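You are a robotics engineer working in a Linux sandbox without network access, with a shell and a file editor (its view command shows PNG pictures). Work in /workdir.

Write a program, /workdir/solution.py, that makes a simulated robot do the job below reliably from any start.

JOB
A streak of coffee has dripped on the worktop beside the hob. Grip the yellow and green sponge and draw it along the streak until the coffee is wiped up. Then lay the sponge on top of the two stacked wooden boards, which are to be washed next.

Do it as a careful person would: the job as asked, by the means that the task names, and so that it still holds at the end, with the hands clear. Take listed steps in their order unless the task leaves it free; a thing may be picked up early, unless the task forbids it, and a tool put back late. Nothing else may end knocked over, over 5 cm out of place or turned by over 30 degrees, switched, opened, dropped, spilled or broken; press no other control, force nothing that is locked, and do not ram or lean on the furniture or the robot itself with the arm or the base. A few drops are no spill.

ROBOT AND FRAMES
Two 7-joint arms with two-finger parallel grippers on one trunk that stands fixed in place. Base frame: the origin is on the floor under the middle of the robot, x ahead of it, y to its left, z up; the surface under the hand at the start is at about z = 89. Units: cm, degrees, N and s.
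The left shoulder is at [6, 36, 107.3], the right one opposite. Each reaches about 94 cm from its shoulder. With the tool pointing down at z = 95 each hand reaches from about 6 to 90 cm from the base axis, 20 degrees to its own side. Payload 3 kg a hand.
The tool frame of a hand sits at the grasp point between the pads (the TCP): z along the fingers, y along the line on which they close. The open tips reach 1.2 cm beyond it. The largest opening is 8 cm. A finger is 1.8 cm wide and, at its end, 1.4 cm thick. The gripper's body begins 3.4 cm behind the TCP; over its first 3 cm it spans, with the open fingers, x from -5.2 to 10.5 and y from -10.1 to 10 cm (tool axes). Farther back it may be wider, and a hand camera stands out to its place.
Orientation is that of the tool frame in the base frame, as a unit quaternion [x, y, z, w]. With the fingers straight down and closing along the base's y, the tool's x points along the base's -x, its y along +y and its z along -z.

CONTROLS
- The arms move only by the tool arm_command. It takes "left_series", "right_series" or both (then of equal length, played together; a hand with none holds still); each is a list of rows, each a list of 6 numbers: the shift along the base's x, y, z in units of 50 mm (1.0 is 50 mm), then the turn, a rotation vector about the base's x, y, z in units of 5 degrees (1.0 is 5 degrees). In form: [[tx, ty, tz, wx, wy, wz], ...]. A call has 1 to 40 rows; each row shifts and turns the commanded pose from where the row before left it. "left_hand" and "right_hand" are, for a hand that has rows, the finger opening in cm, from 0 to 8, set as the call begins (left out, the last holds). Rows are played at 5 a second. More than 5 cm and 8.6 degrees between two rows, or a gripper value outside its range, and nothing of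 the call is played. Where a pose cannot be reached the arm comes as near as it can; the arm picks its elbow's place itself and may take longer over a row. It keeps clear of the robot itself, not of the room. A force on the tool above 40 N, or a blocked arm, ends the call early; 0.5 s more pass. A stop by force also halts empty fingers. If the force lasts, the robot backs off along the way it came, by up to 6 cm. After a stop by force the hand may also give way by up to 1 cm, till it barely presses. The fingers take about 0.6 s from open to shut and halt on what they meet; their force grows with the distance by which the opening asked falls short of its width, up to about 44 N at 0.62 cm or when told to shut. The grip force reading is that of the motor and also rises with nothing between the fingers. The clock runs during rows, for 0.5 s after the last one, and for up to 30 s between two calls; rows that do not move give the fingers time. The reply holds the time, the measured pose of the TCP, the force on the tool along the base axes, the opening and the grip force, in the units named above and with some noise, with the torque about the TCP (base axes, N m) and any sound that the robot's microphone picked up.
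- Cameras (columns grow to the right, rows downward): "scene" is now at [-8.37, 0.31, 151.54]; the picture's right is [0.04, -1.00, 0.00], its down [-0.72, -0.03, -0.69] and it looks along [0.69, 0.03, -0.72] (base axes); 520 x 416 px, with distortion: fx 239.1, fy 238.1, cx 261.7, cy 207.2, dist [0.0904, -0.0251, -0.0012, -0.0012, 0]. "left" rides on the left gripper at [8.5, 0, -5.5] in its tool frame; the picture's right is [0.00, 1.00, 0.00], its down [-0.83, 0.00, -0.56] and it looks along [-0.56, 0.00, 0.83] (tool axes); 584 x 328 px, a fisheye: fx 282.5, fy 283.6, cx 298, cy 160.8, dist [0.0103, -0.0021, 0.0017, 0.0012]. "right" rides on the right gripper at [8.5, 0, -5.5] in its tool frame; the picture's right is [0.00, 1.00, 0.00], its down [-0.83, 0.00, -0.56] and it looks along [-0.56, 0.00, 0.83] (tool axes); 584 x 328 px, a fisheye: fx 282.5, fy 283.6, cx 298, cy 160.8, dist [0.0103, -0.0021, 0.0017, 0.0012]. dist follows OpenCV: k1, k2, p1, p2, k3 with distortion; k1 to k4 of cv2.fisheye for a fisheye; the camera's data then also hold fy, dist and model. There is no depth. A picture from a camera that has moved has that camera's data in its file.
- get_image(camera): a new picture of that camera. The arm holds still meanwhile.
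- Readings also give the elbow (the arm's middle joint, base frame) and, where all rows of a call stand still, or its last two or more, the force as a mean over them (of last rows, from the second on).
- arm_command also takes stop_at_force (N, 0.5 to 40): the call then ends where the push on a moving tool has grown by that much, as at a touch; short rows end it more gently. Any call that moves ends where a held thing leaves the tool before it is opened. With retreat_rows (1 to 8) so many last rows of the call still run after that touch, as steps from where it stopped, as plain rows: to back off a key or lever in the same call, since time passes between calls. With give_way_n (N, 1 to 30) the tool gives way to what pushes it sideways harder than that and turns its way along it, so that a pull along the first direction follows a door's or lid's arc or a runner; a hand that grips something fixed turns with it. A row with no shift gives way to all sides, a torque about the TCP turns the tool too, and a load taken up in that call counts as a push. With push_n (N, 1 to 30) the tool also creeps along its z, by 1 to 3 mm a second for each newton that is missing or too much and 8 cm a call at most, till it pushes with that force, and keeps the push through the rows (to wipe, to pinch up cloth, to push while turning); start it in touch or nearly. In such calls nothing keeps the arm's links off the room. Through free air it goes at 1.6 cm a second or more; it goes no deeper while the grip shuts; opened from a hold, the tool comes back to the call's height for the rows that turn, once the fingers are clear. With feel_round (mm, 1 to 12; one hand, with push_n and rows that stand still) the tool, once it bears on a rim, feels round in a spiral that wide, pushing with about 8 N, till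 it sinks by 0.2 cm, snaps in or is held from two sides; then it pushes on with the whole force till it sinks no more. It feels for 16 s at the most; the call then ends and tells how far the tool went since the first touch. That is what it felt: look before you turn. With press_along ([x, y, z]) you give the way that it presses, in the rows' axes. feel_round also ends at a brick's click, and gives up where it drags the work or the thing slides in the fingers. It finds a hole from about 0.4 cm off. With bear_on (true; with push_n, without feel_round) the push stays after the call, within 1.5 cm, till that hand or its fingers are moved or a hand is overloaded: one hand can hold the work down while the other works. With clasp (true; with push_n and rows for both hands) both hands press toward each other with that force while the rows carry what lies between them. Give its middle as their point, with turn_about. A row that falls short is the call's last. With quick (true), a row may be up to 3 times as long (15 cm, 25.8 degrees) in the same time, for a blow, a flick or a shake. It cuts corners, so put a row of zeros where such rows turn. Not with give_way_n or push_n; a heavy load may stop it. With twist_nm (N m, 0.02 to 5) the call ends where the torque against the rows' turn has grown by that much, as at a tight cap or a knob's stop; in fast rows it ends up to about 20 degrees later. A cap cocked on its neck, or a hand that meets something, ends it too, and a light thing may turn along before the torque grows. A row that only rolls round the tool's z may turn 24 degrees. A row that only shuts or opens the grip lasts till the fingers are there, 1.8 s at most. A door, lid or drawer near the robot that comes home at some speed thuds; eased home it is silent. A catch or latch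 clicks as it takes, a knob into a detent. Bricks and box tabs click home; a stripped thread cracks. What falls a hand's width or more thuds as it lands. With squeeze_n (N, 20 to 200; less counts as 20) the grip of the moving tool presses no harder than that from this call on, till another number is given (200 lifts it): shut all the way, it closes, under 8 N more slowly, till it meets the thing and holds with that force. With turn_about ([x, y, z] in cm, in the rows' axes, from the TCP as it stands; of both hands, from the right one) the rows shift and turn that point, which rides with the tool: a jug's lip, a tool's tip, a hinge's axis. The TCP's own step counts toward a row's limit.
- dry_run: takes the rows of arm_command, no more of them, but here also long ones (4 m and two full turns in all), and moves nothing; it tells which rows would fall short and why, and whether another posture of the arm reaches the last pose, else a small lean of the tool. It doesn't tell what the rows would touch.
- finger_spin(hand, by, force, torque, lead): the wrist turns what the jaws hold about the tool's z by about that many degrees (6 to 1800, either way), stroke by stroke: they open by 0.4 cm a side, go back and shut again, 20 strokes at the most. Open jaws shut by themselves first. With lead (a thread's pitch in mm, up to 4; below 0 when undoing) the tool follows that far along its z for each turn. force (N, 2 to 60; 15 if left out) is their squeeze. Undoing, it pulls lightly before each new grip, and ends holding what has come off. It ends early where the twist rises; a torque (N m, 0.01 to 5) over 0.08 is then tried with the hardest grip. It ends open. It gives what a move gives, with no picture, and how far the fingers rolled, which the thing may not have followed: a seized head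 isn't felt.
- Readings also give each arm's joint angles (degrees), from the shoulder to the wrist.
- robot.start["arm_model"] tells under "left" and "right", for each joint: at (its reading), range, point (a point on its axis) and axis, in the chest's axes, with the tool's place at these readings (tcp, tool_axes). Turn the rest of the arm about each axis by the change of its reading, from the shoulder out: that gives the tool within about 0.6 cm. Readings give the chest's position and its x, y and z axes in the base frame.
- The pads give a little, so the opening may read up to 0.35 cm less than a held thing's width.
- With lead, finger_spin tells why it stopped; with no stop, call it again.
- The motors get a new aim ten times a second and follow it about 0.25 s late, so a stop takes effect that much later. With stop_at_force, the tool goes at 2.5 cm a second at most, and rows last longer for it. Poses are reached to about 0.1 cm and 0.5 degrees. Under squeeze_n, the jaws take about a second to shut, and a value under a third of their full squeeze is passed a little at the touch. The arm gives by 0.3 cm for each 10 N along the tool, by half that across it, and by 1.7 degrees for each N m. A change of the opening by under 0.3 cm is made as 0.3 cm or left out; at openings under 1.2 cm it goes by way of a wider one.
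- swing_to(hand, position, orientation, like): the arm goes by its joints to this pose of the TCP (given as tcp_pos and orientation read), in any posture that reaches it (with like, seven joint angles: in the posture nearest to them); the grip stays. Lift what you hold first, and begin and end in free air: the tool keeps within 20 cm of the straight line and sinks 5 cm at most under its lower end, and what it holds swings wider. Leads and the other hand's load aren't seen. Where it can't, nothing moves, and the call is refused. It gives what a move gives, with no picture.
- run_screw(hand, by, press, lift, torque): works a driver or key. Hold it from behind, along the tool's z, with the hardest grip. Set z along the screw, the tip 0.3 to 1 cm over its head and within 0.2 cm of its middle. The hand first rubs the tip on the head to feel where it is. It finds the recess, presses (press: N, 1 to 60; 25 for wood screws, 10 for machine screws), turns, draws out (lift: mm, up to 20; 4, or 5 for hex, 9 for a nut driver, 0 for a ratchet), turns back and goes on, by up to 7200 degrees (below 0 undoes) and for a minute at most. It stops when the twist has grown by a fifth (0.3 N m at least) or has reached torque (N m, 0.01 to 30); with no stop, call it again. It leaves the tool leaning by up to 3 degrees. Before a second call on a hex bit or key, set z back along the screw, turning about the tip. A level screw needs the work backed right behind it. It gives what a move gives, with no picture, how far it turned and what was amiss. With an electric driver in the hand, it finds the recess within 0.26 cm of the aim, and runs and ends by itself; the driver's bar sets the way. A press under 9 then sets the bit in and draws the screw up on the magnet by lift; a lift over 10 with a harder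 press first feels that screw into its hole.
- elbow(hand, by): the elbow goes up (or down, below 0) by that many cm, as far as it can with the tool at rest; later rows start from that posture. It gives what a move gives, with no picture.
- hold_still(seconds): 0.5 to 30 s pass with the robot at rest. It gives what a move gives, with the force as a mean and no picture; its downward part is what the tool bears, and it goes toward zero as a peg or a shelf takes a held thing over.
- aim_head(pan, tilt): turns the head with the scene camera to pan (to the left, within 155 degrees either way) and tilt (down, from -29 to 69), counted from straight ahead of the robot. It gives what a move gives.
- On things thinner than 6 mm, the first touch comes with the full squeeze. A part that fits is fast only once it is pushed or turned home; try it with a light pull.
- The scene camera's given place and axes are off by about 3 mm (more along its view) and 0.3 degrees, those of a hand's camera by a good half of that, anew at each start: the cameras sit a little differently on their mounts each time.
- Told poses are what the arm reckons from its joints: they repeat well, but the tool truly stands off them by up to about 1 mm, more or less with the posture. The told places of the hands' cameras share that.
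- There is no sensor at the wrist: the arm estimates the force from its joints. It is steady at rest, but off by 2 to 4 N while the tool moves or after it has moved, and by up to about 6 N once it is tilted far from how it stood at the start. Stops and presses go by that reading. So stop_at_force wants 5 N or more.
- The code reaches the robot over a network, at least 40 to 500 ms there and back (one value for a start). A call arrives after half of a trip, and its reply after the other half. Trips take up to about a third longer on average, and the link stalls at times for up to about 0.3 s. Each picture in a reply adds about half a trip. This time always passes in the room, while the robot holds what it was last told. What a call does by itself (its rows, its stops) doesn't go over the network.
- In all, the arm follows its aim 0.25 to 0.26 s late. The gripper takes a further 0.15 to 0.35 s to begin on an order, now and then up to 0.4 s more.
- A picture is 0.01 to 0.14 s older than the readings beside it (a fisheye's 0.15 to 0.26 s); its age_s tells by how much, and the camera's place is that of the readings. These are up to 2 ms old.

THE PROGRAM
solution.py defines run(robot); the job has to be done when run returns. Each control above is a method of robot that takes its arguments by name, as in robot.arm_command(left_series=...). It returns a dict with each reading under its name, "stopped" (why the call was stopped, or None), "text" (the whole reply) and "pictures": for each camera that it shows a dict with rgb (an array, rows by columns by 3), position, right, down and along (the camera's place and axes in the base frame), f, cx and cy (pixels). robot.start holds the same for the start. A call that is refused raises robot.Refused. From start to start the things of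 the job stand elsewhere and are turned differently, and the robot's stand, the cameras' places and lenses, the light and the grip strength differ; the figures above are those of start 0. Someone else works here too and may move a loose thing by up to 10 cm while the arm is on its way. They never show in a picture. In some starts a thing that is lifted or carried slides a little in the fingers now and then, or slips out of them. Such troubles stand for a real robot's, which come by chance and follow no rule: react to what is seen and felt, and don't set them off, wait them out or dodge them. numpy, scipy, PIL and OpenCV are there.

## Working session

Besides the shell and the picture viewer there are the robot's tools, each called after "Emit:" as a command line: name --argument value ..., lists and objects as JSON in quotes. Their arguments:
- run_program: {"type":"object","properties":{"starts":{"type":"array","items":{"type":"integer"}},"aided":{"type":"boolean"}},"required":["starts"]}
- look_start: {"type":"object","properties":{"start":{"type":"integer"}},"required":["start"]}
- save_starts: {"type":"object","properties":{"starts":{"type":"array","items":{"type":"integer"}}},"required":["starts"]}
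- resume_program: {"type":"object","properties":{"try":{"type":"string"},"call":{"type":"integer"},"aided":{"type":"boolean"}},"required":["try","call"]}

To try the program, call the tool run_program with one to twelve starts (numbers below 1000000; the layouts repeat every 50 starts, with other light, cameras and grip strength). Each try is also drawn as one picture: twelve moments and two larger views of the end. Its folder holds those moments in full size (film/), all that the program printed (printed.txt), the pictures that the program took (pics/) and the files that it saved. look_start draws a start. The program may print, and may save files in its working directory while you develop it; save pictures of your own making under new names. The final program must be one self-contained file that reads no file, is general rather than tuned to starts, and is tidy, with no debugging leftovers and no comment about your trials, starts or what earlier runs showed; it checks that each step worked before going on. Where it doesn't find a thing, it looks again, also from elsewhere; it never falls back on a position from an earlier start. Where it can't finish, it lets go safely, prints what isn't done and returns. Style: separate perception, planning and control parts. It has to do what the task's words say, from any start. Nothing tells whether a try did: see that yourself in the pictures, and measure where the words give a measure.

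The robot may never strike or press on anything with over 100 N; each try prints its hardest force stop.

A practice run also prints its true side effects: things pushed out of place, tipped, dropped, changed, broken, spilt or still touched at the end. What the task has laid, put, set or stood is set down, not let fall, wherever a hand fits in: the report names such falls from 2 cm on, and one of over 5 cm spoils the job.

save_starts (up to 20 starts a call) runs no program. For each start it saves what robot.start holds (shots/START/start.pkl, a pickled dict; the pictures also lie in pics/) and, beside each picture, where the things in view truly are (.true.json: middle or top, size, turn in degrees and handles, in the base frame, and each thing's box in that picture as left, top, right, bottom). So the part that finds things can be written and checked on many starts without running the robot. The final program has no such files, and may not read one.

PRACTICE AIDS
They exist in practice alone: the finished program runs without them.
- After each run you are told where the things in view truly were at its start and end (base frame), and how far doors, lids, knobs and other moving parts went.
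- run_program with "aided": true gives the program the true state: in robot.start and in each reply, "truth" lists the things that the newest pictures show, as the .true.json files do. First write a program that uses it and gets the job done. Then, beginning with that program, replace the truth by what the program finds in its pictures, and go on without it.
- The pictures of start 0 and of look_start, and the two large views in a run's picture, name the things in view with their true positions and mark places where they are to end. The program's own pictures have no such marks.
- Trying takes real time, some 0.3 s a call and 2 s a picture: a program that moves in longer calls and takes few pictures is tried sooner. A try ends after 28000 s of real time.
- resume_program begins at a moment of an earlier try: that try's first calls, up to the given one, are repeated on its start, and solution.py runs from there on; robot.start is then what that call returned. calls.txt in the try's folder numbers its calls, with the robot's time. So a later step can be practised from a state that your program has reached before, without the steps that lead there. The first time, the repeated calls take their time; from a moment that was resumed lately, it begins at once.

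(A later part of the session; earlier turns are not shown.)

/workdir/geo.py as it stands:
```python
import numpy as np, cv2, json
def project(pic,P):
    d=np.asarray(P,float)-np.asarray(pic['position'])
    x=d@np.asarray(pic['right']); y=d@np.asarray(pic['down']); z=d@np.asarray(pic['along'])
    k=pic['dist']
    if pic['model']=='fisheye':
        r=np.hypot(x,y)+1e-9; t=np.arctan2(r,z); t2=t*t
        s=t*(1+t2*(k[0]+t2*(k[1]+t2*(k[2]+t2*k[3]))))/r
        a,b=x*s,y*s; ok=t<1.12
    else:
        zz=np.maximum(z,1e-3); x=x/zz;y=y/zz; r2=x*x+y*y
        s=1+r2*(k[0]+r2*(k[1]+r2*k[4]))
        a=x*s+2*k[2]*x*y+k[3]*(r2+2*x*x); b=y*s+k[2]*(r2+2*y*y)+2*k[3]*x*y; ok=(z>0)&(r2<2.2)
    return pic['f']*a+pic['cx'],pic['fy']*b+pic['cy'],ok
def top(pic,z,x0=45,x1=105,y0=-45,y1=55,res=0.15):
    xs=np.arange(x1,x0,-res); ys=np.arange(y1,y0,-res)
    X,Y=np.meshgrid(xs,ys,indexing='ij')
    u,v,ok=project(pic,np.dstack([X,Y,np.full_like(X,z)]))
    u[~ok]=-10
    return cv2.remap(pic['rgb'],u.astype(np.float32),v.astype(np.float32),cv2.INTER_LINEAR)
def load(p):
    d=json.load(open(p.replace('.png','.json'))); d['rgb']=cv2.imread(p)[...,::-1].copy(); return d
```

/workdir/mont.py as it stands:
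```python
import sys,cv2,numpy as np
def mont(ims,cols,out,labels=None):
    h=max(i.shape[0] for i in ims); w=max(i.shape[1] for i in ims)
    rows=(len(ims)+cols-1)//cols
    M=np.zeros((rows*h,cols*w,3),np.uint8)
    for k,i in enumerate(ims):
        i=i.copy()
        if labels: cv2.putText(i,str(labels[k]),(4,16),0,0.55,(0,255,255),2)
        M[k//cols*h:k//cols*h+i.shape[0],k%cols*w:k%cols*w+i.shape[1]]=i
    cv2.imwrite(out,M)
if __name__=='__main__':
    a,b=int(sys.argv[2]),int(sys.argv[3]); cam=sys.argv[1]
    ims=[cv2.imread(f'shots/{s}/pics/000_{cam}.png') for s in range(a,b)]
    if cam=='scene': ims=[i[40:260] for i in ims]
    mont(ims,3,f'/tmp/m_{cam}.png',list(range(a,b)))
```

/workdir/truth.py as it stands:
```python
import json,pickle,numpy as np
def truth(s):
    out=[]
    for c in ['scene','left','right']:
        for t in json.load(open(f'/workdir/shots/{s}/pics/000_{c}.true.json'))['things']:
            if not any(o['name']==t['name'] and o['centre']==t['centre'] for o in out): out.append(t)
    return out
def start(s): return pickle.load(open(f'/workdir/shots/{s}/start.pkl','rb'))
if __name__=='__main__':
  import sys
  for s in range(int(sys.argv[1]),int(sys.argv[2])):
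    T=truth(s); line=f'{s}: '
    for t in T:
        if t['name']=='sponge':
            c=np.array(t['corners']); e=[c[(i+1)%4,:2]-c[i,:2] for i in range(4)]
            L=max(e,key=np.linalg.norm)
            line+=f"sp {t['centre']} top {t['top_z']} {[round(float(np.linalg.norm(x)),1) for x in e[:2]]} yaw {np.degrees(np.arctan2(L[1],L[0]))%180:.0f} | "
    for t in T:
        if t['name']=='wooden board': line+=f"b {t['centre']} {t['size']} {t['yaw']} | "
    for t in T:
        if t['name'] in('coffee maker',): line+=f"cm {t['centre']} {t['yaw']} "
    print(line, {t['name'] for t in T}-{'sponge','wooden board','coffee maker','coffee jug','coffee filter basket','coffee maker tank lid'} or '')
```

```bash
cd /workdir; cat > summ.py <<'E'
import sys,glob,re,cv2,numpy as np
from geo import *; from mont import mont
ims=[];L=[]
for d in sorted(sum([glob.glob(f'runs/{a}_start*') for a in sys.argv[1:]],[])):
    t=open(d+'/printed.txt').read()
    oh=re.findall(r'overhang: ([\d.]+)',t); film=re.findall(r'find_residue: (.*)',t); sp=re.findall(r'find_sponge: (.*)',t)
    zs=[float(x) for x in re.findall(r"push_n': 7.0\} p=\[[^,]*, [^,]*, ([\d.]+)",t)]
    g=[float(x) for x in re.findall(r"op=[34]\.\d+ g=([\d.]+)",t)]
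    print(d[5:],'| back',[x[:4] for x in re.findall(r'back_line: (.*)',t)],'oh',','.join(oh),film,'zmin',min(zs,default=0),'g',min(g,default=0),max(g,default=0),'| sp',sp[:2],'|',[l for l in t.splitlines() if l and not l.startswith(' ')], 'REACH' if 'reach' in t else '')
    f=sorted(glob.glob(d+'/pics/*_left.png'))[-1]
    ims.append(top(load(f),89,54,92,-10,50,0.14)[...,::-1]);L.append(d[5:])
mont(ims,4,'/tmp/a.png',L)
E
python3 summ.py 006 007
```

```text
006_start14 | back ['82.4'] oh 5.0,4.8,4.8,4.8,4.8 ['cells 0 film 0.0040'] zmin 90.61 g 7.3 9.0 | sp ['[ 71.43 -15.37] 57.7 89.0', '[ 71.39 -15.37] 57.9 89.0'] | ['Done: the coffee is wiped up and the sponge lies on the boards.'] 
006_start3 | back ['82.4'] oh 5.0,5.0,4.9,4.9 ['cells 0 film 0.0108'] zmin 90.7 g 7.2 8.6 | sp ['[61.12 -5.35] 27.0 89.0', '[61.   -5.69] 26.5 89.0'] | ['Done: the coffee is wiped up and the sponge lies on the boards.'] 
007_start0 | back ['82.2'] oh 5.0,4.7,4.7,4.7,4.7 ['cells 0 film 0.0166'] zmin 90.67 g 6.1 14.5 | sp ['[ 64.95 -16.28] -3.8 89.0', '[ 64.92 -16.2 ] -3.0 89.0'] | ['Done: the coffee is wiped up and the sponge lies on the boards.'] 
007_start1 | back ['82.2'] oh 4.9,5.0,5.0,4.9,4.9 ['cells 0 film 0.0094'] zmin 90.68 g 7.1 9.0 | sp ['[ 67.39 -33.08] 12.7 89.0', '[ 67.66 -33.04] 12.9 89.0'] | ['Done: the coffee is wiped up and the sponge lies on the boards.'] 
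007_start10 | back ['81.8'] oh 4.8,4.8,4.9,4.9 ['cells 0 film 0.0156'] zmin 90.7 g 7.4 9.1 | sp ['[64.3 -3.1] -89.9 89.0', '[64.68 -3.18] 89.6 89.0'] | ['Done: the coffee is wiped up and the sponge lies on the boards.'] 
007_start2 | back ['81.8'] oh 5.0,4.7,4.8,4.6,4.7 ['cells 0 film 0.0172'] zmin 90.54 g 7.8 9.6 | sp ['[ 63.9  -30.34] 3.7 89.0', '[ 64.02 -30.27] 3.8 89.0'] | ['Done: the coffee is wiped up and the sponge lies on the boards.'] 
007_start6 | back ['87.2'] oh 4.8,4.8,4.9,4.8,4.8 ['cells 0 film 0.0049'] zmin 90.69 g 7.3 9.1 | sp ['[ 67.59 -18.5 ] -32.1 89.0', '[ 67.68 -18.47] -31.9 89.0'] | ['Done: the coffee is wiped up and the sponge lies on the boards.'] 
007_start7 | back ['86.8'] oh 4.9,4.9,4.9,4.8,4.8 ['cells 0 film 0.0067'] zmin 90.9 g 6.7 8.7 | sp ['[ 67.95 -24.96] -3.0 89.0', '[ 67.96 -24.96] -4.1 89.0'] | ['Done: the coffee is wiped up and the sponge lies on the boards.'] 
007_start8 | back ['82.4'] oh 4.7,4.7,4.7,4.7,4.7 ['cells 0 film 0.0147'] zmin 90.76 g 7.7 9.7 | sp ['[71.2  -4.28] -38.1 89.0', '[71.29 -4.51] -37.8 89.0'] | ['Done: the coffee is wiped up and the sponge lies on the boards.'] 
007_start9 | back ['82.2'] oh 4.9,4.9,4.9,4.8,4.8 ['cells 0 film 0.0038'] zmin 90.56 g 8.4 9.9 | sp ['[ 63.74 -14.26] 42.9 89.0', '[ 63.84 -14.11] 42.7 89.0'] | ['Done: the coffee is wiped up and the sponge lies on the boards.'] 
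```

View /tmp/a.png

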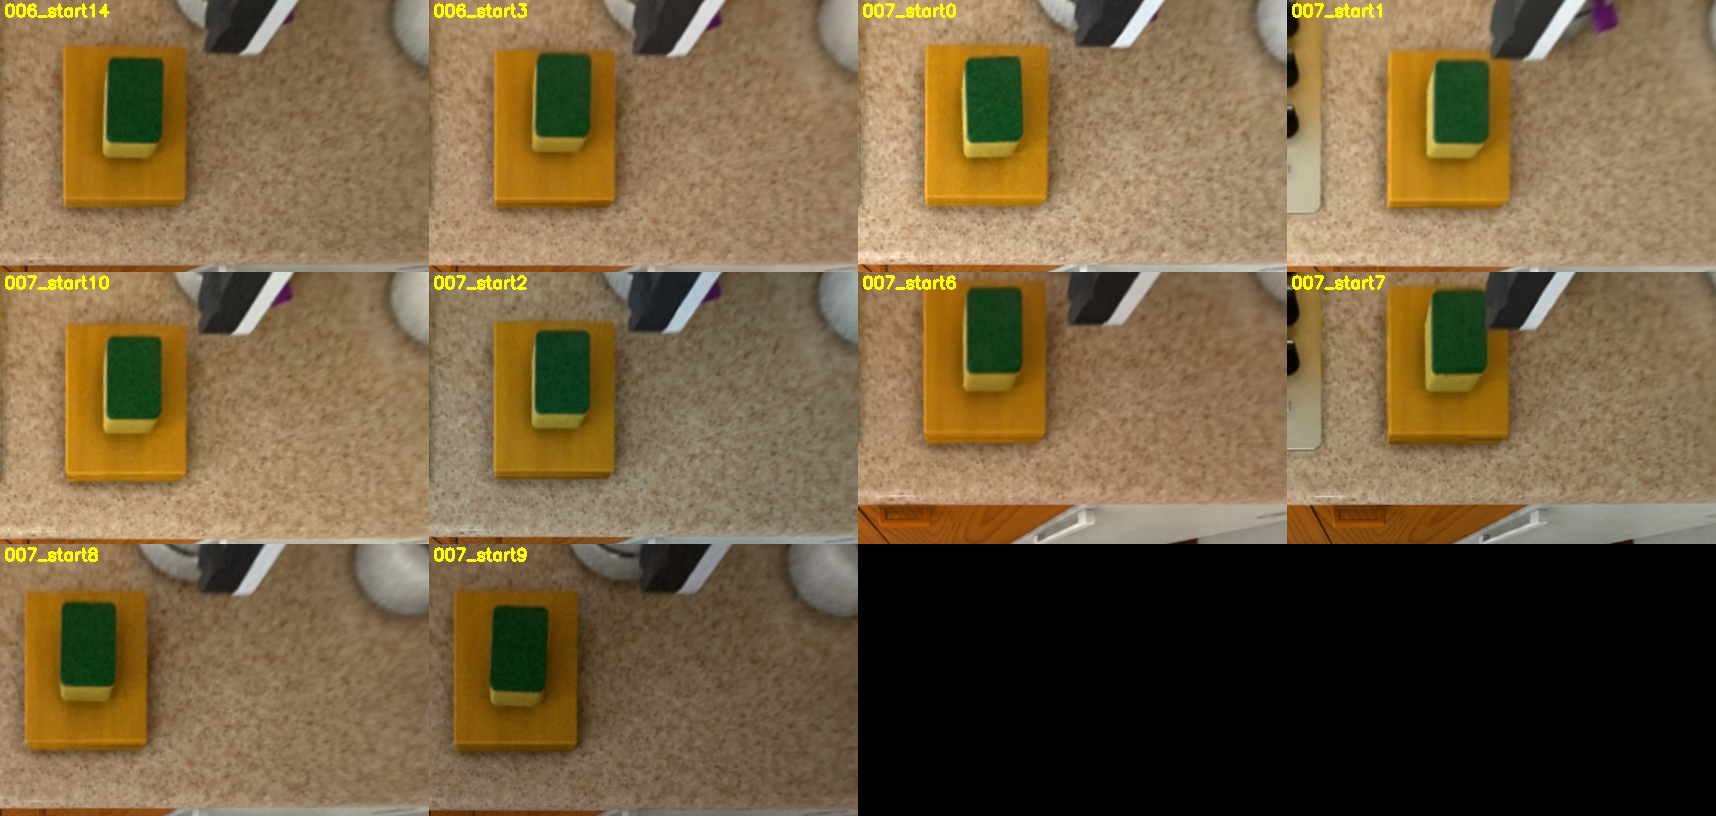

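```bash
cd /workdir; grep -v '^$' runs/007_start0/printed.txt | cut -c1-200 | sed -n 7,50p; python3 - <<'E'
import glob,cv2
from mont import mont
from geo import *
from truth import truth
ims=[];L=[]
res=0.1
for s in [0,2,10,8,9]:
  b=[t for t in truth(s) if t['name']=='wooden board'][0]['centre']; ox,oy=b[0]-73,b[1]-33
  d=f'runs/007_start{s}/pics/'
  for f in [sorted(glob.glob(d+'*_right.png'))[-1]]+sorted(glob.glob(d+'*_left.png'))[-2:]:
    t=top(load(f),89,56+ox,80+ox,-8+oy,24+oy,res).astype(np.float32)+4
    X,Y=np.meshgrid(80-res*np.arange(t.shape[0]),24-res*np.arange(t.shape[1]),indexing='ij')
    inner=(abs(X-68.2)<1.8)&(abs(Y-7.7)<4); ring=(abs(X-68.2)<6)&(abs(Y-7.7)<6)&(abs(X-68.2)>3.3)
    t=cv2.GaussianBlur(t,(0,0),5)
    c=np.log(t[...,1]/t[...,2])
    ims.append(cv2.applyColorMap(np.clip((c-np.median(c[ring]))*1000+100,0,255).astype(np.uint8),cv2.COLORMAP_JET));L.append(f'{s} {f[-9:-4]} {c[inner].mean()-np.median(c[ring]):.3f}')
mont(ims[0::3]+ims[1::3]+ims[2::3],5,'/tmp/a.png',L[0::3]+L[1::3]+L[2::3])
E
```

```text
     7.8 left  n=3 {} p=[55.98, 40.02, 115.02] yaw=-0 F=[0.3, -2.1, -1.1] op=7.99 g=0.2  
     9.8 right n=6 {} p=[64.93, -16.28, 100.99] yaw=-4 F=[1.2, 0.0, 1.7] op=7.99 g=0.1  
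  > find_sponge: [ 64.92 -16.2 ] -3.0 89.0
    11.9 right n=3 {} p=[64.89, -16.21, 95.88] yaw=-3 F=[0.8, -1.1, -0.3] op=7.99 g=0.0  
  > find_sponge: [ 64.93 -16.18] -3.0 89.0
    15.8 right n=12 {'stop_at_force': 6.0} p=[64.92, -16.2, 91.35] yaw=-3 F=[0.8, -1.4, 0.3] op=7.99 g=0.0  
    17.6 right n=5 {'right_hand': 3.6} p=[64.86, -16.21, 91.41] yaw=-3 F=[2.0, -0.9, 2.0] op=4.16 g=6.1 stopped in row 2 (right hand): the held thing left the tool; the commanded pose is now the measu
    18.2 right n=4 {'right_hand': 3.6} p=[64.85, -16.19, 91.46] yaw=-3 F=[1.9, -0.9, 2.3] op=3.38 g=9.3 stopped in row 1 (right hand): the held thing left the tool; the commanded pose is now the measu
    19.4 right n=2 {} p=[64.84, -16.19, 93.0] yaw=-3 F=[0.9, -1.6, 0.3] op=3.16 g=14.5 stopped in row 2 (right hand): the held thing left the tool; the commanded pose is now the measured one 
    20.4 right n=1 {} p=[64.84, -16.2, 92.98] yaw=-3 F=[0.9, -1.5, 0.3] op=3.67 g=8.4  
  > sponge_overhang: 5.0
    23.0 right n=7 {} p=[63.6, -5.44, 92.94] yaw=0 F=[1.2, -1.5, -0.5] op=3.67 g=7.7  
    24.8 right n=5 {'stop_at_force': 6.0} p=[63.63, -5.39, 91.25] yaw=0 F=[0.9, -2.3, 2.7] op=3.7 g=8.2  
    27.2 right n=5 {'right_hand': 8.0} p=[63.59, -5.44, 91.07] yaw=0 F=[2.0, -1.3, -1.0] op=7.99 g=0.1  
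    29.2 right n=6 {} p=[63.55, -5.4, 101.02] yaw=0 F=[0.8, -0.4, 0.4] op=7.99 g=0.0  
  > find_sponge: [63.6  -5.34] -0.1 89.0
    33.6 right n=15 {} p=[53.94, -43.98, 114.93] yaw=-0 F=[1.2, -1.8, -0.1] op=7.99 g=0.0  
    37.8 left  n=17 {} p=[63.69, -5.33, 101.1] yaw=0 F=[1.2, -1.5, 0.3] op=7.99 g=0.1  
  > find_sponge: [63.91 -5.53] 0.0 89.0
    39.9 left  n=3 {} p=[63.85, -5.58, 95.86] yaw=0 F=[-1.3, -0.4, 0.2] op=7.99 g=0.1  
  > find_sponge: [63.98 -5.5 ] -0.3 89.0
    43.7 left  n=12 {'stop_at_force': 6.0} p=[63.82, -5.62, 91.35] yaw=0 F=[-0.4, -0.8, -1.3] op=7.99 g=0.1  
    45.2 left  n=5 {'left_hand': 3.6} p=[63.79, -5.56, 91.38] yaw=0 F=[-0.3, -3.2, 0.7] op=3.86 g=7.9 stopped in row 1 (left hand): the held thing left the tool; the commanded pose is now the measured
    46.4 left  n=2 {} p=[63.77, -5.55, 92.97] yaw=0 F=[0.1, -1.4, -0.9] op=3.65 g=7.9  
  > sponge_overhang: 4.7
  > sponge_overhang: 4.7
    48.9 left  n=4 {} p=[68.19, -1.22, 93.04] yaw=-0 F=[0.6, -0.8, 0.3] op=3.65 g=8.4  
    51.5 left  n=5 {'stop_at_force': 6.0} p=[68.22, -1.22, 91.33] yaw=-0 F=[-0.8, -1.4, 2.3] op=3.75 g=8.1  
    53.6 left  n=7 {'push_n': 7.0} p=[68.26, -1.26, 91.01] yaw=-0 F=[-0.8, -0.8, 6.6] op=3.75 g=8.3  
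    58.1 left  n=18 {'push_n': 7.0} p=[68.22, 16.02, 90.88] yaw=-0 F=[1.7, -4.0, 5.0] op=3.75 g=8.9  
    62.5 left  n=18 {'push_n': 7.0} p=[68.3, -0.85, 90.81] yaw=0 F=[-0.4, 2.5, 5.3] op=3.75 g=8.5  
    66.9 left  n=18 {'push_n': 7.0} p=[68.23, 15.82, 90.73] yaw=-0 F=[1.9, -4.4, 6.2] op=3.75 g=8.9  
    71.3 left  n=18 {'push_n': 7.0} p=[68.3, -0.84, 90.68] yaw=0 F=[1.1, 4.1, 7.0] op=3.75 g=8.9  
    75.6 left  n=18 {'push_n': 7.0} p=[68.28, 15.82, 90.67] yaw=-0 F=[-0.2, -4.8, 5.6] op=3.75 g=8.7  
    77.5 left  n=5 {} p=[68.19, 16.09, 95.23] yaw=-0 F=[-0.4, -1.4, -1.3] op=3.75 g=8.2  
  > sponge_overhang: 4.7
    80.7 left  n=10 {} p=[73.4, 32.46, 95.38] yaw=1 F=[1.3, -1.4, -0.6] op=3.75 g=8.0  
    84.6 right n=15 {} p=[66.08, -3.43, 107.02] yaw=0 F=[1.5, -1.6, -0.7] op=7.99 g=0.0  
  > find_residue: cells 0 film 0.0166
  > find_boards: [73.04 32.97] 2.3
    90.3 right n=15 {} p=[53.93, -43.95, 114.99] yaw=-0 F=[1.4, -1.3, -1.0] op=7.99 g=0.0  
  > sponge_overhang: 4.7
    91.7 left  n=1 {} p=[72.98, 32.94, 95.44] yaw=2 F=[0.5, -0.7, -1.1] op=3.75 g=8.1  
    93.7 left  n=6 {'stop_at_force': 6.0} p=[73.04, 32.97, 93.54] yaw=2 F=[0.1, 0.6, 2.2] op=3.75 g=8.9  
```

View /tmp/a.png

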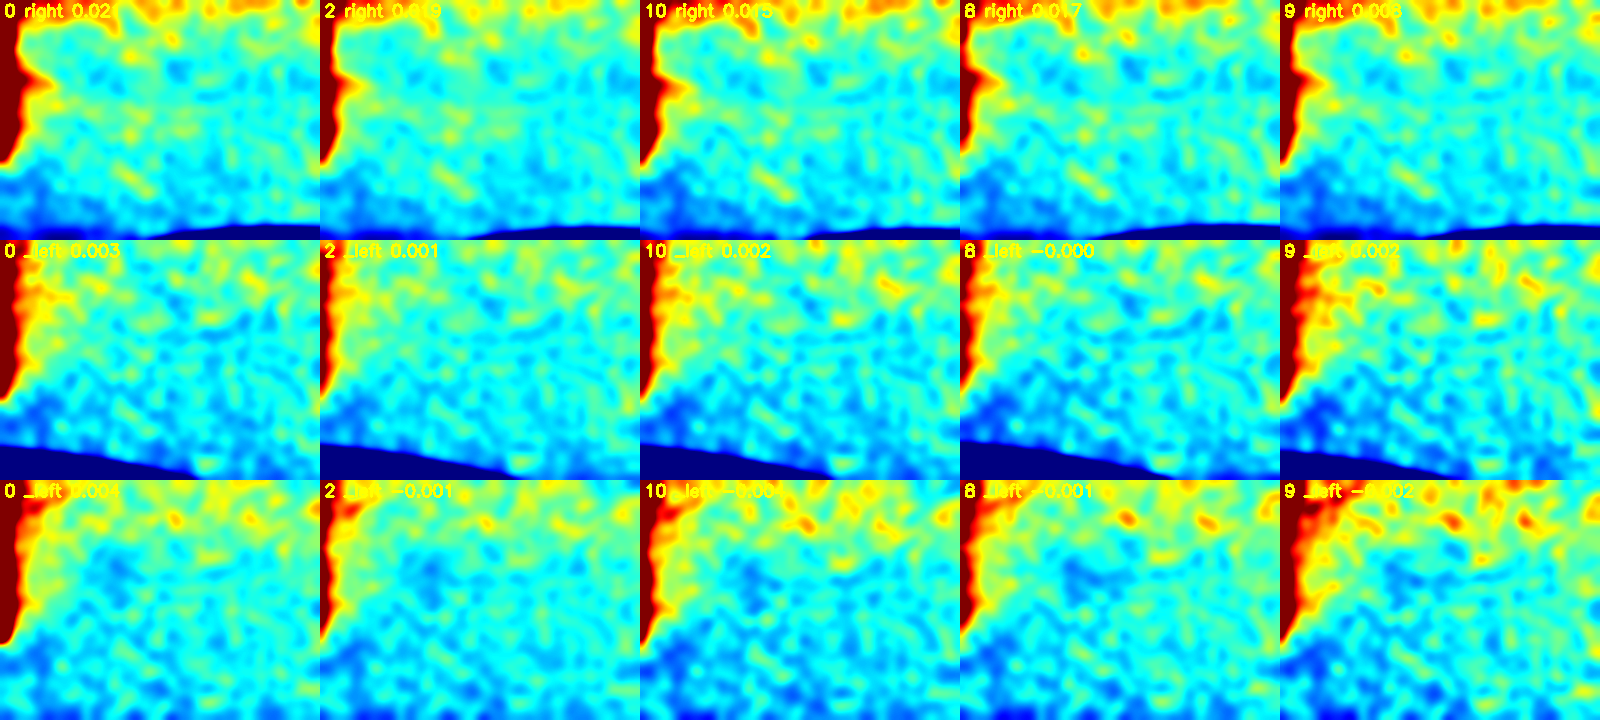

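```bash
cd /workdir && cat build.sh && sed -n 1,380p main.py
```

```text
#!/bin/bash
cd /workdir; if [ "$1" = debug ]; then cat main.py debug_tail.py $2 > solution.py; else cp main.py solution.py; fi; python3 -c "import solution"
"""Wipe a streak of coffee off the worktop and lay the sponge on the boards.

Only the left hand reaches the boards, so it wipes and lays down. A sponge out
of its reach is first brought over by the right hand, whose camera also checks
that the coffee is gone. Units are cm, degrees and N, in the base frame.
"""
from dataclasses import dataclass

import cv2
import numpy as np
from scipy import ndimage
from scipy.spatial.transform import Rotation

# The things of the job.
WORKTOP_Z = 89.0
SPONGE_SIZE = (9.0, 6.0)
SPONGE_HEIGHT = 3.2
SCOURER_THICKNESS = 0.7          # the green layer on top of the sponge
BOARD_SIZE = (20.0, 16.0)
BOARDS_Z = WORKTOP_Z + 2.4       # top of the two stacked boards

# The robot.
SHOULDERS = {"left": np.array([6.0, 36.0]), "right": np.array([6.0, -36.0])}
REACH = 76.5                     # from a shoulder, with the tool pointing down
YAW_RANGES = {"left": (-115.0, 72.0), "right": (-84.0, 105.0)}
HAND_OUTLINE = np.array([[5.2, 10.1], [5.2, -10.1], [-10.5, 10.1], [-10.5, -10.1]])
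FINGERTIP = 1.2                  # how far the tips reach beyond the TCP
OPEN = 8.0
TOOL_DOWN = Rotation.from_quat([0.0, 1.0, 0.0, 0.0])


# ================================================================== geometry

def heading(yaw):
    """The unit vector at an angle from the base's x axis."""
    return np.array([np.cos(np.radians(yaw)), np.sin(np.radians(yaw))])


def fold(angle):
    """The direction of an undirected line, within [-90, 90)."""
    return (angle + 90.0) % 180.0 - 90.0


@dataclass
class Rectangle:
    """The footprint of a thing that lies on a surface at height `level`."""
    centre: np.ndarray
    yaw: float                   # direction of the long side
    size: tuple
    level: float = WORKTOP_Z

    def axes(self):
        return np.array([heading(self.yaw), heading(self.yaw + 90.0)])

    def corners(self):
        signs = np.array([[1, 1], [1, -1], [-1, -1], [-1, 1]])
        return self.centre + signs * np.array(self.size) / 2 @ self.axes()

    def gap(self, points):
        """How far the points lie outside (negative: inside)."""
        local = (np.asarray(points) - self.centre) @ self.axes().T
        return (np.abs(local) - np.array(self.size) / 2).max(axis=-1)

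    def matches(self, other, distance, angle):
        return (np.linalg.norm(self.centre - other.centre) < distance
                and abs(fold(self.yaw - other.yaw)) < angle)


# ================================================================ perception

CELL = 0.2
GRID = np.stack(np.meshgrid(np.arange(44.0, 104.0, CELL),
                            np.arange(-58.0, 64.0, CELL), indexing="ij"), axis=-1)


def project(picture, points):
    """Pixel columns and rows of base-frame points, and whether they are in view."""
    rays = points - np.asarray(picture["position"])
    x, y, z = (rays @ np.asarray(picture[axis]) for axis in ("right", "down", "along"))
    k = picture["dist"]
    radius = np.hypot(x, y) + 1e-9
    angle = np.arctan2(radius, z)
    if picture["model"] == "fisheye":
        scale = angle * np.polyval([k[3], k[2], k[1], k[0], 1.0], angle ** 2) / radius
        x, y = x * scale, y * scale
    else:
        x, y = x / np.maximum(z, 1e-3), y / np.maximum(z, 1e-3)
        r2 = x * x + y * y
        scale = np.polyval([k[4], k[1], k[0], 1.0], r2)
        x, y = (x * scale + 2 * k[2] * x * y + k[3] * (r2 + 2 * x * x),
                y * scale + 2 * k[3] * x * y + k[2] * (r2 + 2 * y * y))
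    u, v = picture["f"] * x + picture["cx"], picture["fy"] * y + picture["cy"]
    rows, columns = picture["rgb"].shape[:2]
    seen = (angle < 1.05) & (u > 1) & (u < columns - 2) & (v > 1) & (v < rows - 2)
    return u, v, seen


def tones_at(picture, points):
    """log(G/R), log(G/B) and log(G) at base-frame points; NaN where out of view."""
    u, v, seen = project(picture, points)
    rgb = cv2.GaussianBlur(np.asarray(picture["rgb"], np.float32), (0, 0), 1.0) + 4.0
    rgb = cv2.remap(rgb, np.where(seen, u, 0).astype(np.float32),
                    np.where(seen, v, 0).astype(np.float32), cv2.INTER_LINEAR)
    red, green, blue = np.moveaxis(np.log(rgb), -1, 0)
    return np.where(seen, np.stack([green - red, green - blue, green]), np.nan)


def plane(z):
    return np.dstack([GRID, np.full(GRID.shape[:2], z)])


def worktop_tone(picture):
    """The worktop's tones in one camera: those of most of the patch before the robot."""
    patch = (np.abs(GRID[..., 0] - 70.0) < 10.0) & (np.abs(GRID[..., 1]) < 25.0)
    tones = tones_at(picture, plane(WORKTOP_Z))[:, patch]
    return np.nanmedian(tones, axis=1)


class Colours:
    """What a picture shows at given points, judged against the worktop's colour."""

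    def __init__(self, picture, points):
        tones = tones_at(picture, points) - picture["worktop_tone"][:, None, None]
        self.greenness, self.tint, self.lightness = tones
        greenness, tint, lightness = tones
        self.worktop = ((np.abs(greenness) < 0.07) & (tint > -0.13) & (tint < 0.15)
                        & (lightness > -0.5))
        self.scourer = greenness > 0.4
        self.foam = (np.abs(greenness - 0.1) < 0.18) & (tint > 0.4)
        self.wood = (np.abs(greenness + 0.22) < 0.11) & (tint > 0.6) & (lightness > -0.6)
        self.coffee = (greenness < -0.2) & (tint > 0.4) & (lightness < -0.6)


def grown(mask, distance):
    return ndimage.distance_transform_edt(~mask) * CELL <= distance


def without_slivers(mask, width):
    disc = cv2.getStructuringElement(cv2.MORPH_ELLIPSE, (int(width / CELL) | 1,) * 2)
    return cv2.morphologyEx(mask.astype(np.uint8), cv2.MORPH_OPEN, disc) > 0


def largest_blob(mask, least_area):
    labels, count = ndimage.label(mask)
    if count == 0:
        return None
    areas = np.bincount(labels.ravel())[1:] * CELL ** 2
    return labels == areas.argmax() + 1 if areas.max() >= least_area else None


def fit_rectangle(evidence, size):
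    """Lay a rectangle of known size over the most evidence (1 for, -1 against, 0 hidden).

    Returns it with the mean evidence under it, or (None, 0).
    """
    blob = largest_blob(without_slivers(evidence > 0, 1.0), 0.12 * size[0] * size[1])
    if blob is None:
        return None, 0.0
    radius = int(np.hypot(*size) / 2 / CELL) + 2
    window = tuple(slice(max(int(c) - 2 * radius, 0), int(c) + 2 * radius)
                   for c in ndimage.center_of_mass(blob))
    patch = evidence[window].astype(np.float32)
    steps = np.arange(-radius, radius + 1) * CELL
    offsets = np.stack(np.meshgrid(steps, steps, indexing="ij"), axis=-1)
    yaws = np.arange(-90.0, 90.0, 2.0)
    scores = []
    for yaw in yaws:
        cover = np.clip(0.5 - Rectangle(np.zeros(2), yaw, size).gap(offsets) / CELL, 0, 1)
        scores.append(cv2.filter2D(patch, -1, (cover / cover.sum()).astype(np.float32),
                                   borderType=cv2.BORDER_CONSTANT))
    scores = np.array(scores)
    weights = np.maximum(scores - (scores.max() - 0.03), 0.0)
    centre = np.tensordot(weights.sum(axis=0), GRID[window], 2) / weights.sum()
    yaw = np.angle(weights.sum(axis=(1, 2)) @ np.exp(2j * np.radians(yaws)), deg=True) / 2
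    return Rectangle(centre, yaw, size), float(scores.max())


def pooled(votes):
    """The mean of several pictures' votes, over the pictures that have a say."""
    votes = np.array(votes, np.float32)
    return votes.sum(axis=0) / np.maximum(np.abs(votes).sum(axis=0), 1.0)


def find_worktop(pictures):
    """For each cell, how far it lies inside the worktop's edges; None if not found."""
    bare = np.any([Colours(p, plane(WORKTOP_Z)).worktop for p in pictures], axis=0)
    blob = largest_blob(without_slivers(ndimage.binary_closing(bare, iterations=2), 4.0), 800.0)
    if blob is None:
        return None
    hull = np.zeros(blob.shape, np.uint8)
    cv2.fillConvexPoly(hull, cv2.convexHull(cv2.findNonZero(blob.astype(np.uint8))), 1)
    return ndimage.distance_transform_edt(hull) * CELL


def find_boards(pictures, inland):
    votes = []
    for picture in pictures:
        colours = Colours(picture, plane((WORKTOP_Z + BOARDS_Z) / 2))
        votes.append(1.0 * (colours.wood & (inland > 0)) - colours.worktop)
    boards, quality = fit_rectangle(pooled(votes), BOARD_SIZE)
    return boards if quality > 0.5 else None


def find_sponge(pictures, boards):
    """The sponge, by its green top, lying on the worktop or on the boards."""
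    found = []
    for level in (WORKTOP_Z, BOARDS_Z):
        votes = []
        for picture in pictures:
            colours = Colours(picture, plane(level + SPONGE_HEIGHT - SCOURER_THICKNESS / 2))
            votes.append(1.0 * colours.scourer - (colours.greenness < 0.08))
        sponge, quality = fit_rectangle(pooled(votes), SPONGE_SIZE)
        if quality > 0.6:
            sponge.level = level
            supported = (boards.gap(sponge.centre) < 0) == (level == BOARDS_Z)
            found.append((supported + quality, sponge))
    return max(found, key=lambda entry: entry[0])[1] if found else None


def find_back_line(pictures, inland, boards):
    """The x at which the appliances begin: the nearest spot that nobody sees clear."""
    clear = boards.gap(GRID) < 1.0
    for picture in pictures:
        colours = Colours(picture, plane(WORKTOP_Z))
        shaded = (np.abs(colours.greenness + 0.04) < 0.11) & (colours.tint > -0.1)
        clear |= shaded | colours.scourer | colours.foam | colours.wood | colours.coffee
    blocked = without_slivers(~clear & (inland > 3.0) & (GRID[..., 1] < boards.centre[1]), 2.5)
    return float(GRID[blocked][:, 0].min()) if blocked.any() else float(GRID[-1, 0, 0])


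def find_streak(pictures, inland, back_line):
    """The cells that the coffee covers, or None."""
    colours = [Colours(p, plane(WORKTOP_Z)) for p in pictures]
    coffee = (np.sum([c.coffee for c in colours], axis=0)
              > np.sum([c.worktop | c.wood for c in colours], axis=0))
    coffee &= (inland > 1.0) & (GRID[..., 0] < back_line)
    return largest_blob(without_slivers(coffee, 0.8), 4.0)


def find_residue(picture, streak, bare):
    """The cells on or near the streak that are still brown; None if it is hidden.

    Coffee takes out blue, so even a thin film tints the worktop. The tint is
    judged against a plane fitted to the `bare` worktop round the streak.
    """
    colours = Colours(picture, plane(WORKTOP_Z))
    visible = bare & grown(streak, 7.0) & (colours.greenness < 0.08)
    ring = visible & ~grown(streak, 1.0) & grown(streak, 4.5) & colours.worktop
    if visible[streak].mean() < 0.9 or ring.sum() < streak.sum():
        return None
    basis = np.dstack([GRID, np.ones(GRID.shape[:2])])
    shading = basis @ np.linalg.lstsq(basis[ring], colours.tint[ring], rcond=None)[0]
    excess = np.where(visible, colours.tint - shading, 0.0)
    residue = ndimage.gaussian_filter(excess, 0.5 / CELL) > 0.15
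    if excess[streak].mean() > 0.03:
        residue |= streak
    return residue


def sponge_overhang(picture, position, yaw):
    """How far the held sponge seems to stand out from the TCP toward the hand's camera.

    That is half its length as it was gripped, and changes when it slides or tips.
    """
    back, side = np.meshgrid(np.arange(0.0, 8.0, 0.1), np.arange(-1.5, 1.6, 0.1), indexing="ij")
    points = (position + back[..., None] * np.append(-heading(yaw), 0.0)
              + side[..., None] * np.append(heading(yaw + 90.0), 0.0))
    green = Colours(picture, points).scourer.mean(axis=1) > 0.5
    return float(back[green, 0].max()) if green.any() else 0.0


# ================================================================== planning

APPLIANCE_MARGIN = 0.5
GRIP_HEIGHT = 2.3                # TCP over the sponge's underside: the tips stay off the top
SPONGE_RADIUS = np.hypot(*SPONGE_SIZE) / 2


@dataclass
class Scene:
    """What is known of the worktop."""
    inland: np.ndarray           # per cell, the distance to the worktop's edge
    back_line: float
    boards: Rectangle
    streak: np.ndarray           # per cell, whether the coffee was there

    def bare(self):
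        return ((self.inland > 2.0) & (self.boards.gap(GRID) > 4.0)
                & (GRID[..., 0] < self.back_line - 2.0))

    def level_under(self, point):
        return BOARDS_Z if self.boards.gap(point) < 0 else WORKTOP_Z


def furthest_x(back_line, yaw):
    """The largest x of the TCP at which the whole hand stays before the appliances."""
    turn = np.radians(yaw)
    return back_line - APPLIANCE_MARGIN - (HAND_OUTLINE @ [np.cos(turn), -np.sin(turn)]).max()


def within_reach(side, point, reach=REACH):
    """The point, drawn toward the shoulder as far as it lies beyond the reach."""
    ray = np.asarray(point) - SHOULDERS[side]
    return SHOULDERS[side] + ray * min(1.0, reach / np.linalg.norm(ray))


def hand_for(sponge):
    distances = {side: np.linalg.norm(sponge.centre - at) for side, at in SHOULDERS.items()}
    return "left" if distances["left"] <= max(REACH, distances["right"]) else "right"


def grip_yaw(side, sponge, present_yaw):
    """The nearest yaw that the wrist allows with the jaws across the sponge's width."""
    low, high = YAW_RANGES[side]
    options = [yaw for yaw in sponge.yaw + np.array([-180.0, 0.0, 180.0]) if low <= yaw <= high]
    return min(options, key=lambda yaw: abs(yaw - present_yaw))


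def grip_room(scene, centres, yaw, level):
    """The room to spare for the hand and its open fingers at a grip."""
    room = furthest_x(scene.back_line, yaw) - centres[..., 0]
    if level == WORKTOP_Z:
        for sign in (-1.0, 1.0):
            finger = centres + sign * (OPEN / 2 + 0.7) * heading(yaw + 90.0)
            room = np.minimum(room, scene.boards.gap(finger) - 2.0)
    return room


def nearest_roomy_spot(scene, sponge, yaw):
    """Where to slide a sponge that lies too near something to be gripped."""
    roomy = ((grip_room(scene, GRID, yaw, sponge.level) > 1.5) & (scene.inland > SPONGE_RADIUS)
             & ((scene.boards.gap(GRID) < 0) == (sponge.level == BOARDS_Z)))
    spots = GRID[roomy]
    if len(spots) == 0:
        return None
    return spots[np.linalg.norm(spots - sponge.centre, axis=1).argmin()]


def relay_spot(scene):
    """A free spot that both hands reach with ease."""
    room = np.minimum.reduce([scene.inland, scene.boards.gap(GRID) - 2.0,
                              ndimage.distance_transform_edt(~scene.streak) * CELL,
                              scene.back_line - 6.0 - GRID[..., 0]])
    stretch = np.max([np.linalg.norm(GRID - at, axis=-1) for at in SHOULDERS.values()], axis=0)
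    merit = np.where(stretch < REACH - 1.5, np.minimum(room, 9.0) - 0.05 * stretch, -np.inf)
    return GRID[np.unravel_index(merit.argmax(), merit.shape)]


def plan_strokes(scene, coffee):
    """The hand's yaw and the (start, end) of each lane that covers the coffee.

    The sponge goes broadside along the streak, so that a finger backs it.
    """
    along = np.linalg.eigh(np.cov(GRID[scene.streak].T))[1][:, -1]
    yaw = fold(np.degrees(np.arctan2(along[1], along[0])) - 90.0)
    frame = Rectangle(np.zeros(2), yaw, SPONGE_SIZE)
    cells = GRID[coffee] @ frame.axes().T
    low, high = cells.min(axis=0), cells.max(axis=0)
    count = max(1, int(np.ceil((high[0] - low[0]) / (SPONGE_SIZE[0] - 2.5))))
    overrun = SPONGE_SIZE[1] / 2 + 1.0
    lanes = []
    for index in range(count):
        across = low[0] + (index + 0.5) / count * (high[0] - low[0])
        line = np.linspace([across, low[1] - overrun], [across, high[1] + overrun], 100)
        line = line @ frame.axes()
        line = line[scene.boards.gap(line[:, None] + frame.corners()).min(axis=1) > 1.5]
        if len(line) > 1:
            lanes.append((line[0], line[-1]))
    return yaw, lanes


def plan_path(start, start_yaw, goal, goal_yaw, step, back_line):
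    """Positions and yaws on a straight way that bends back from the appliances."""
    count = int(max(1, np.ceil(np.linalg.norm(goal - start) / step),
                    np.ceil(abs(goal_yaw - start_yaw) / 6.0)))
    positions = np.linspace(start, goal, count + 1)
    yaws = np.linspace(start_yaw, goal_yaw, count + 1)
    for index in range(1, count + 1):
        limit = max(furthest_x(back_line, yaws[index]), positions[index - 1, 0] - 2.0)
        positions[index, 0] = min(positions[index, 0], limit)
```

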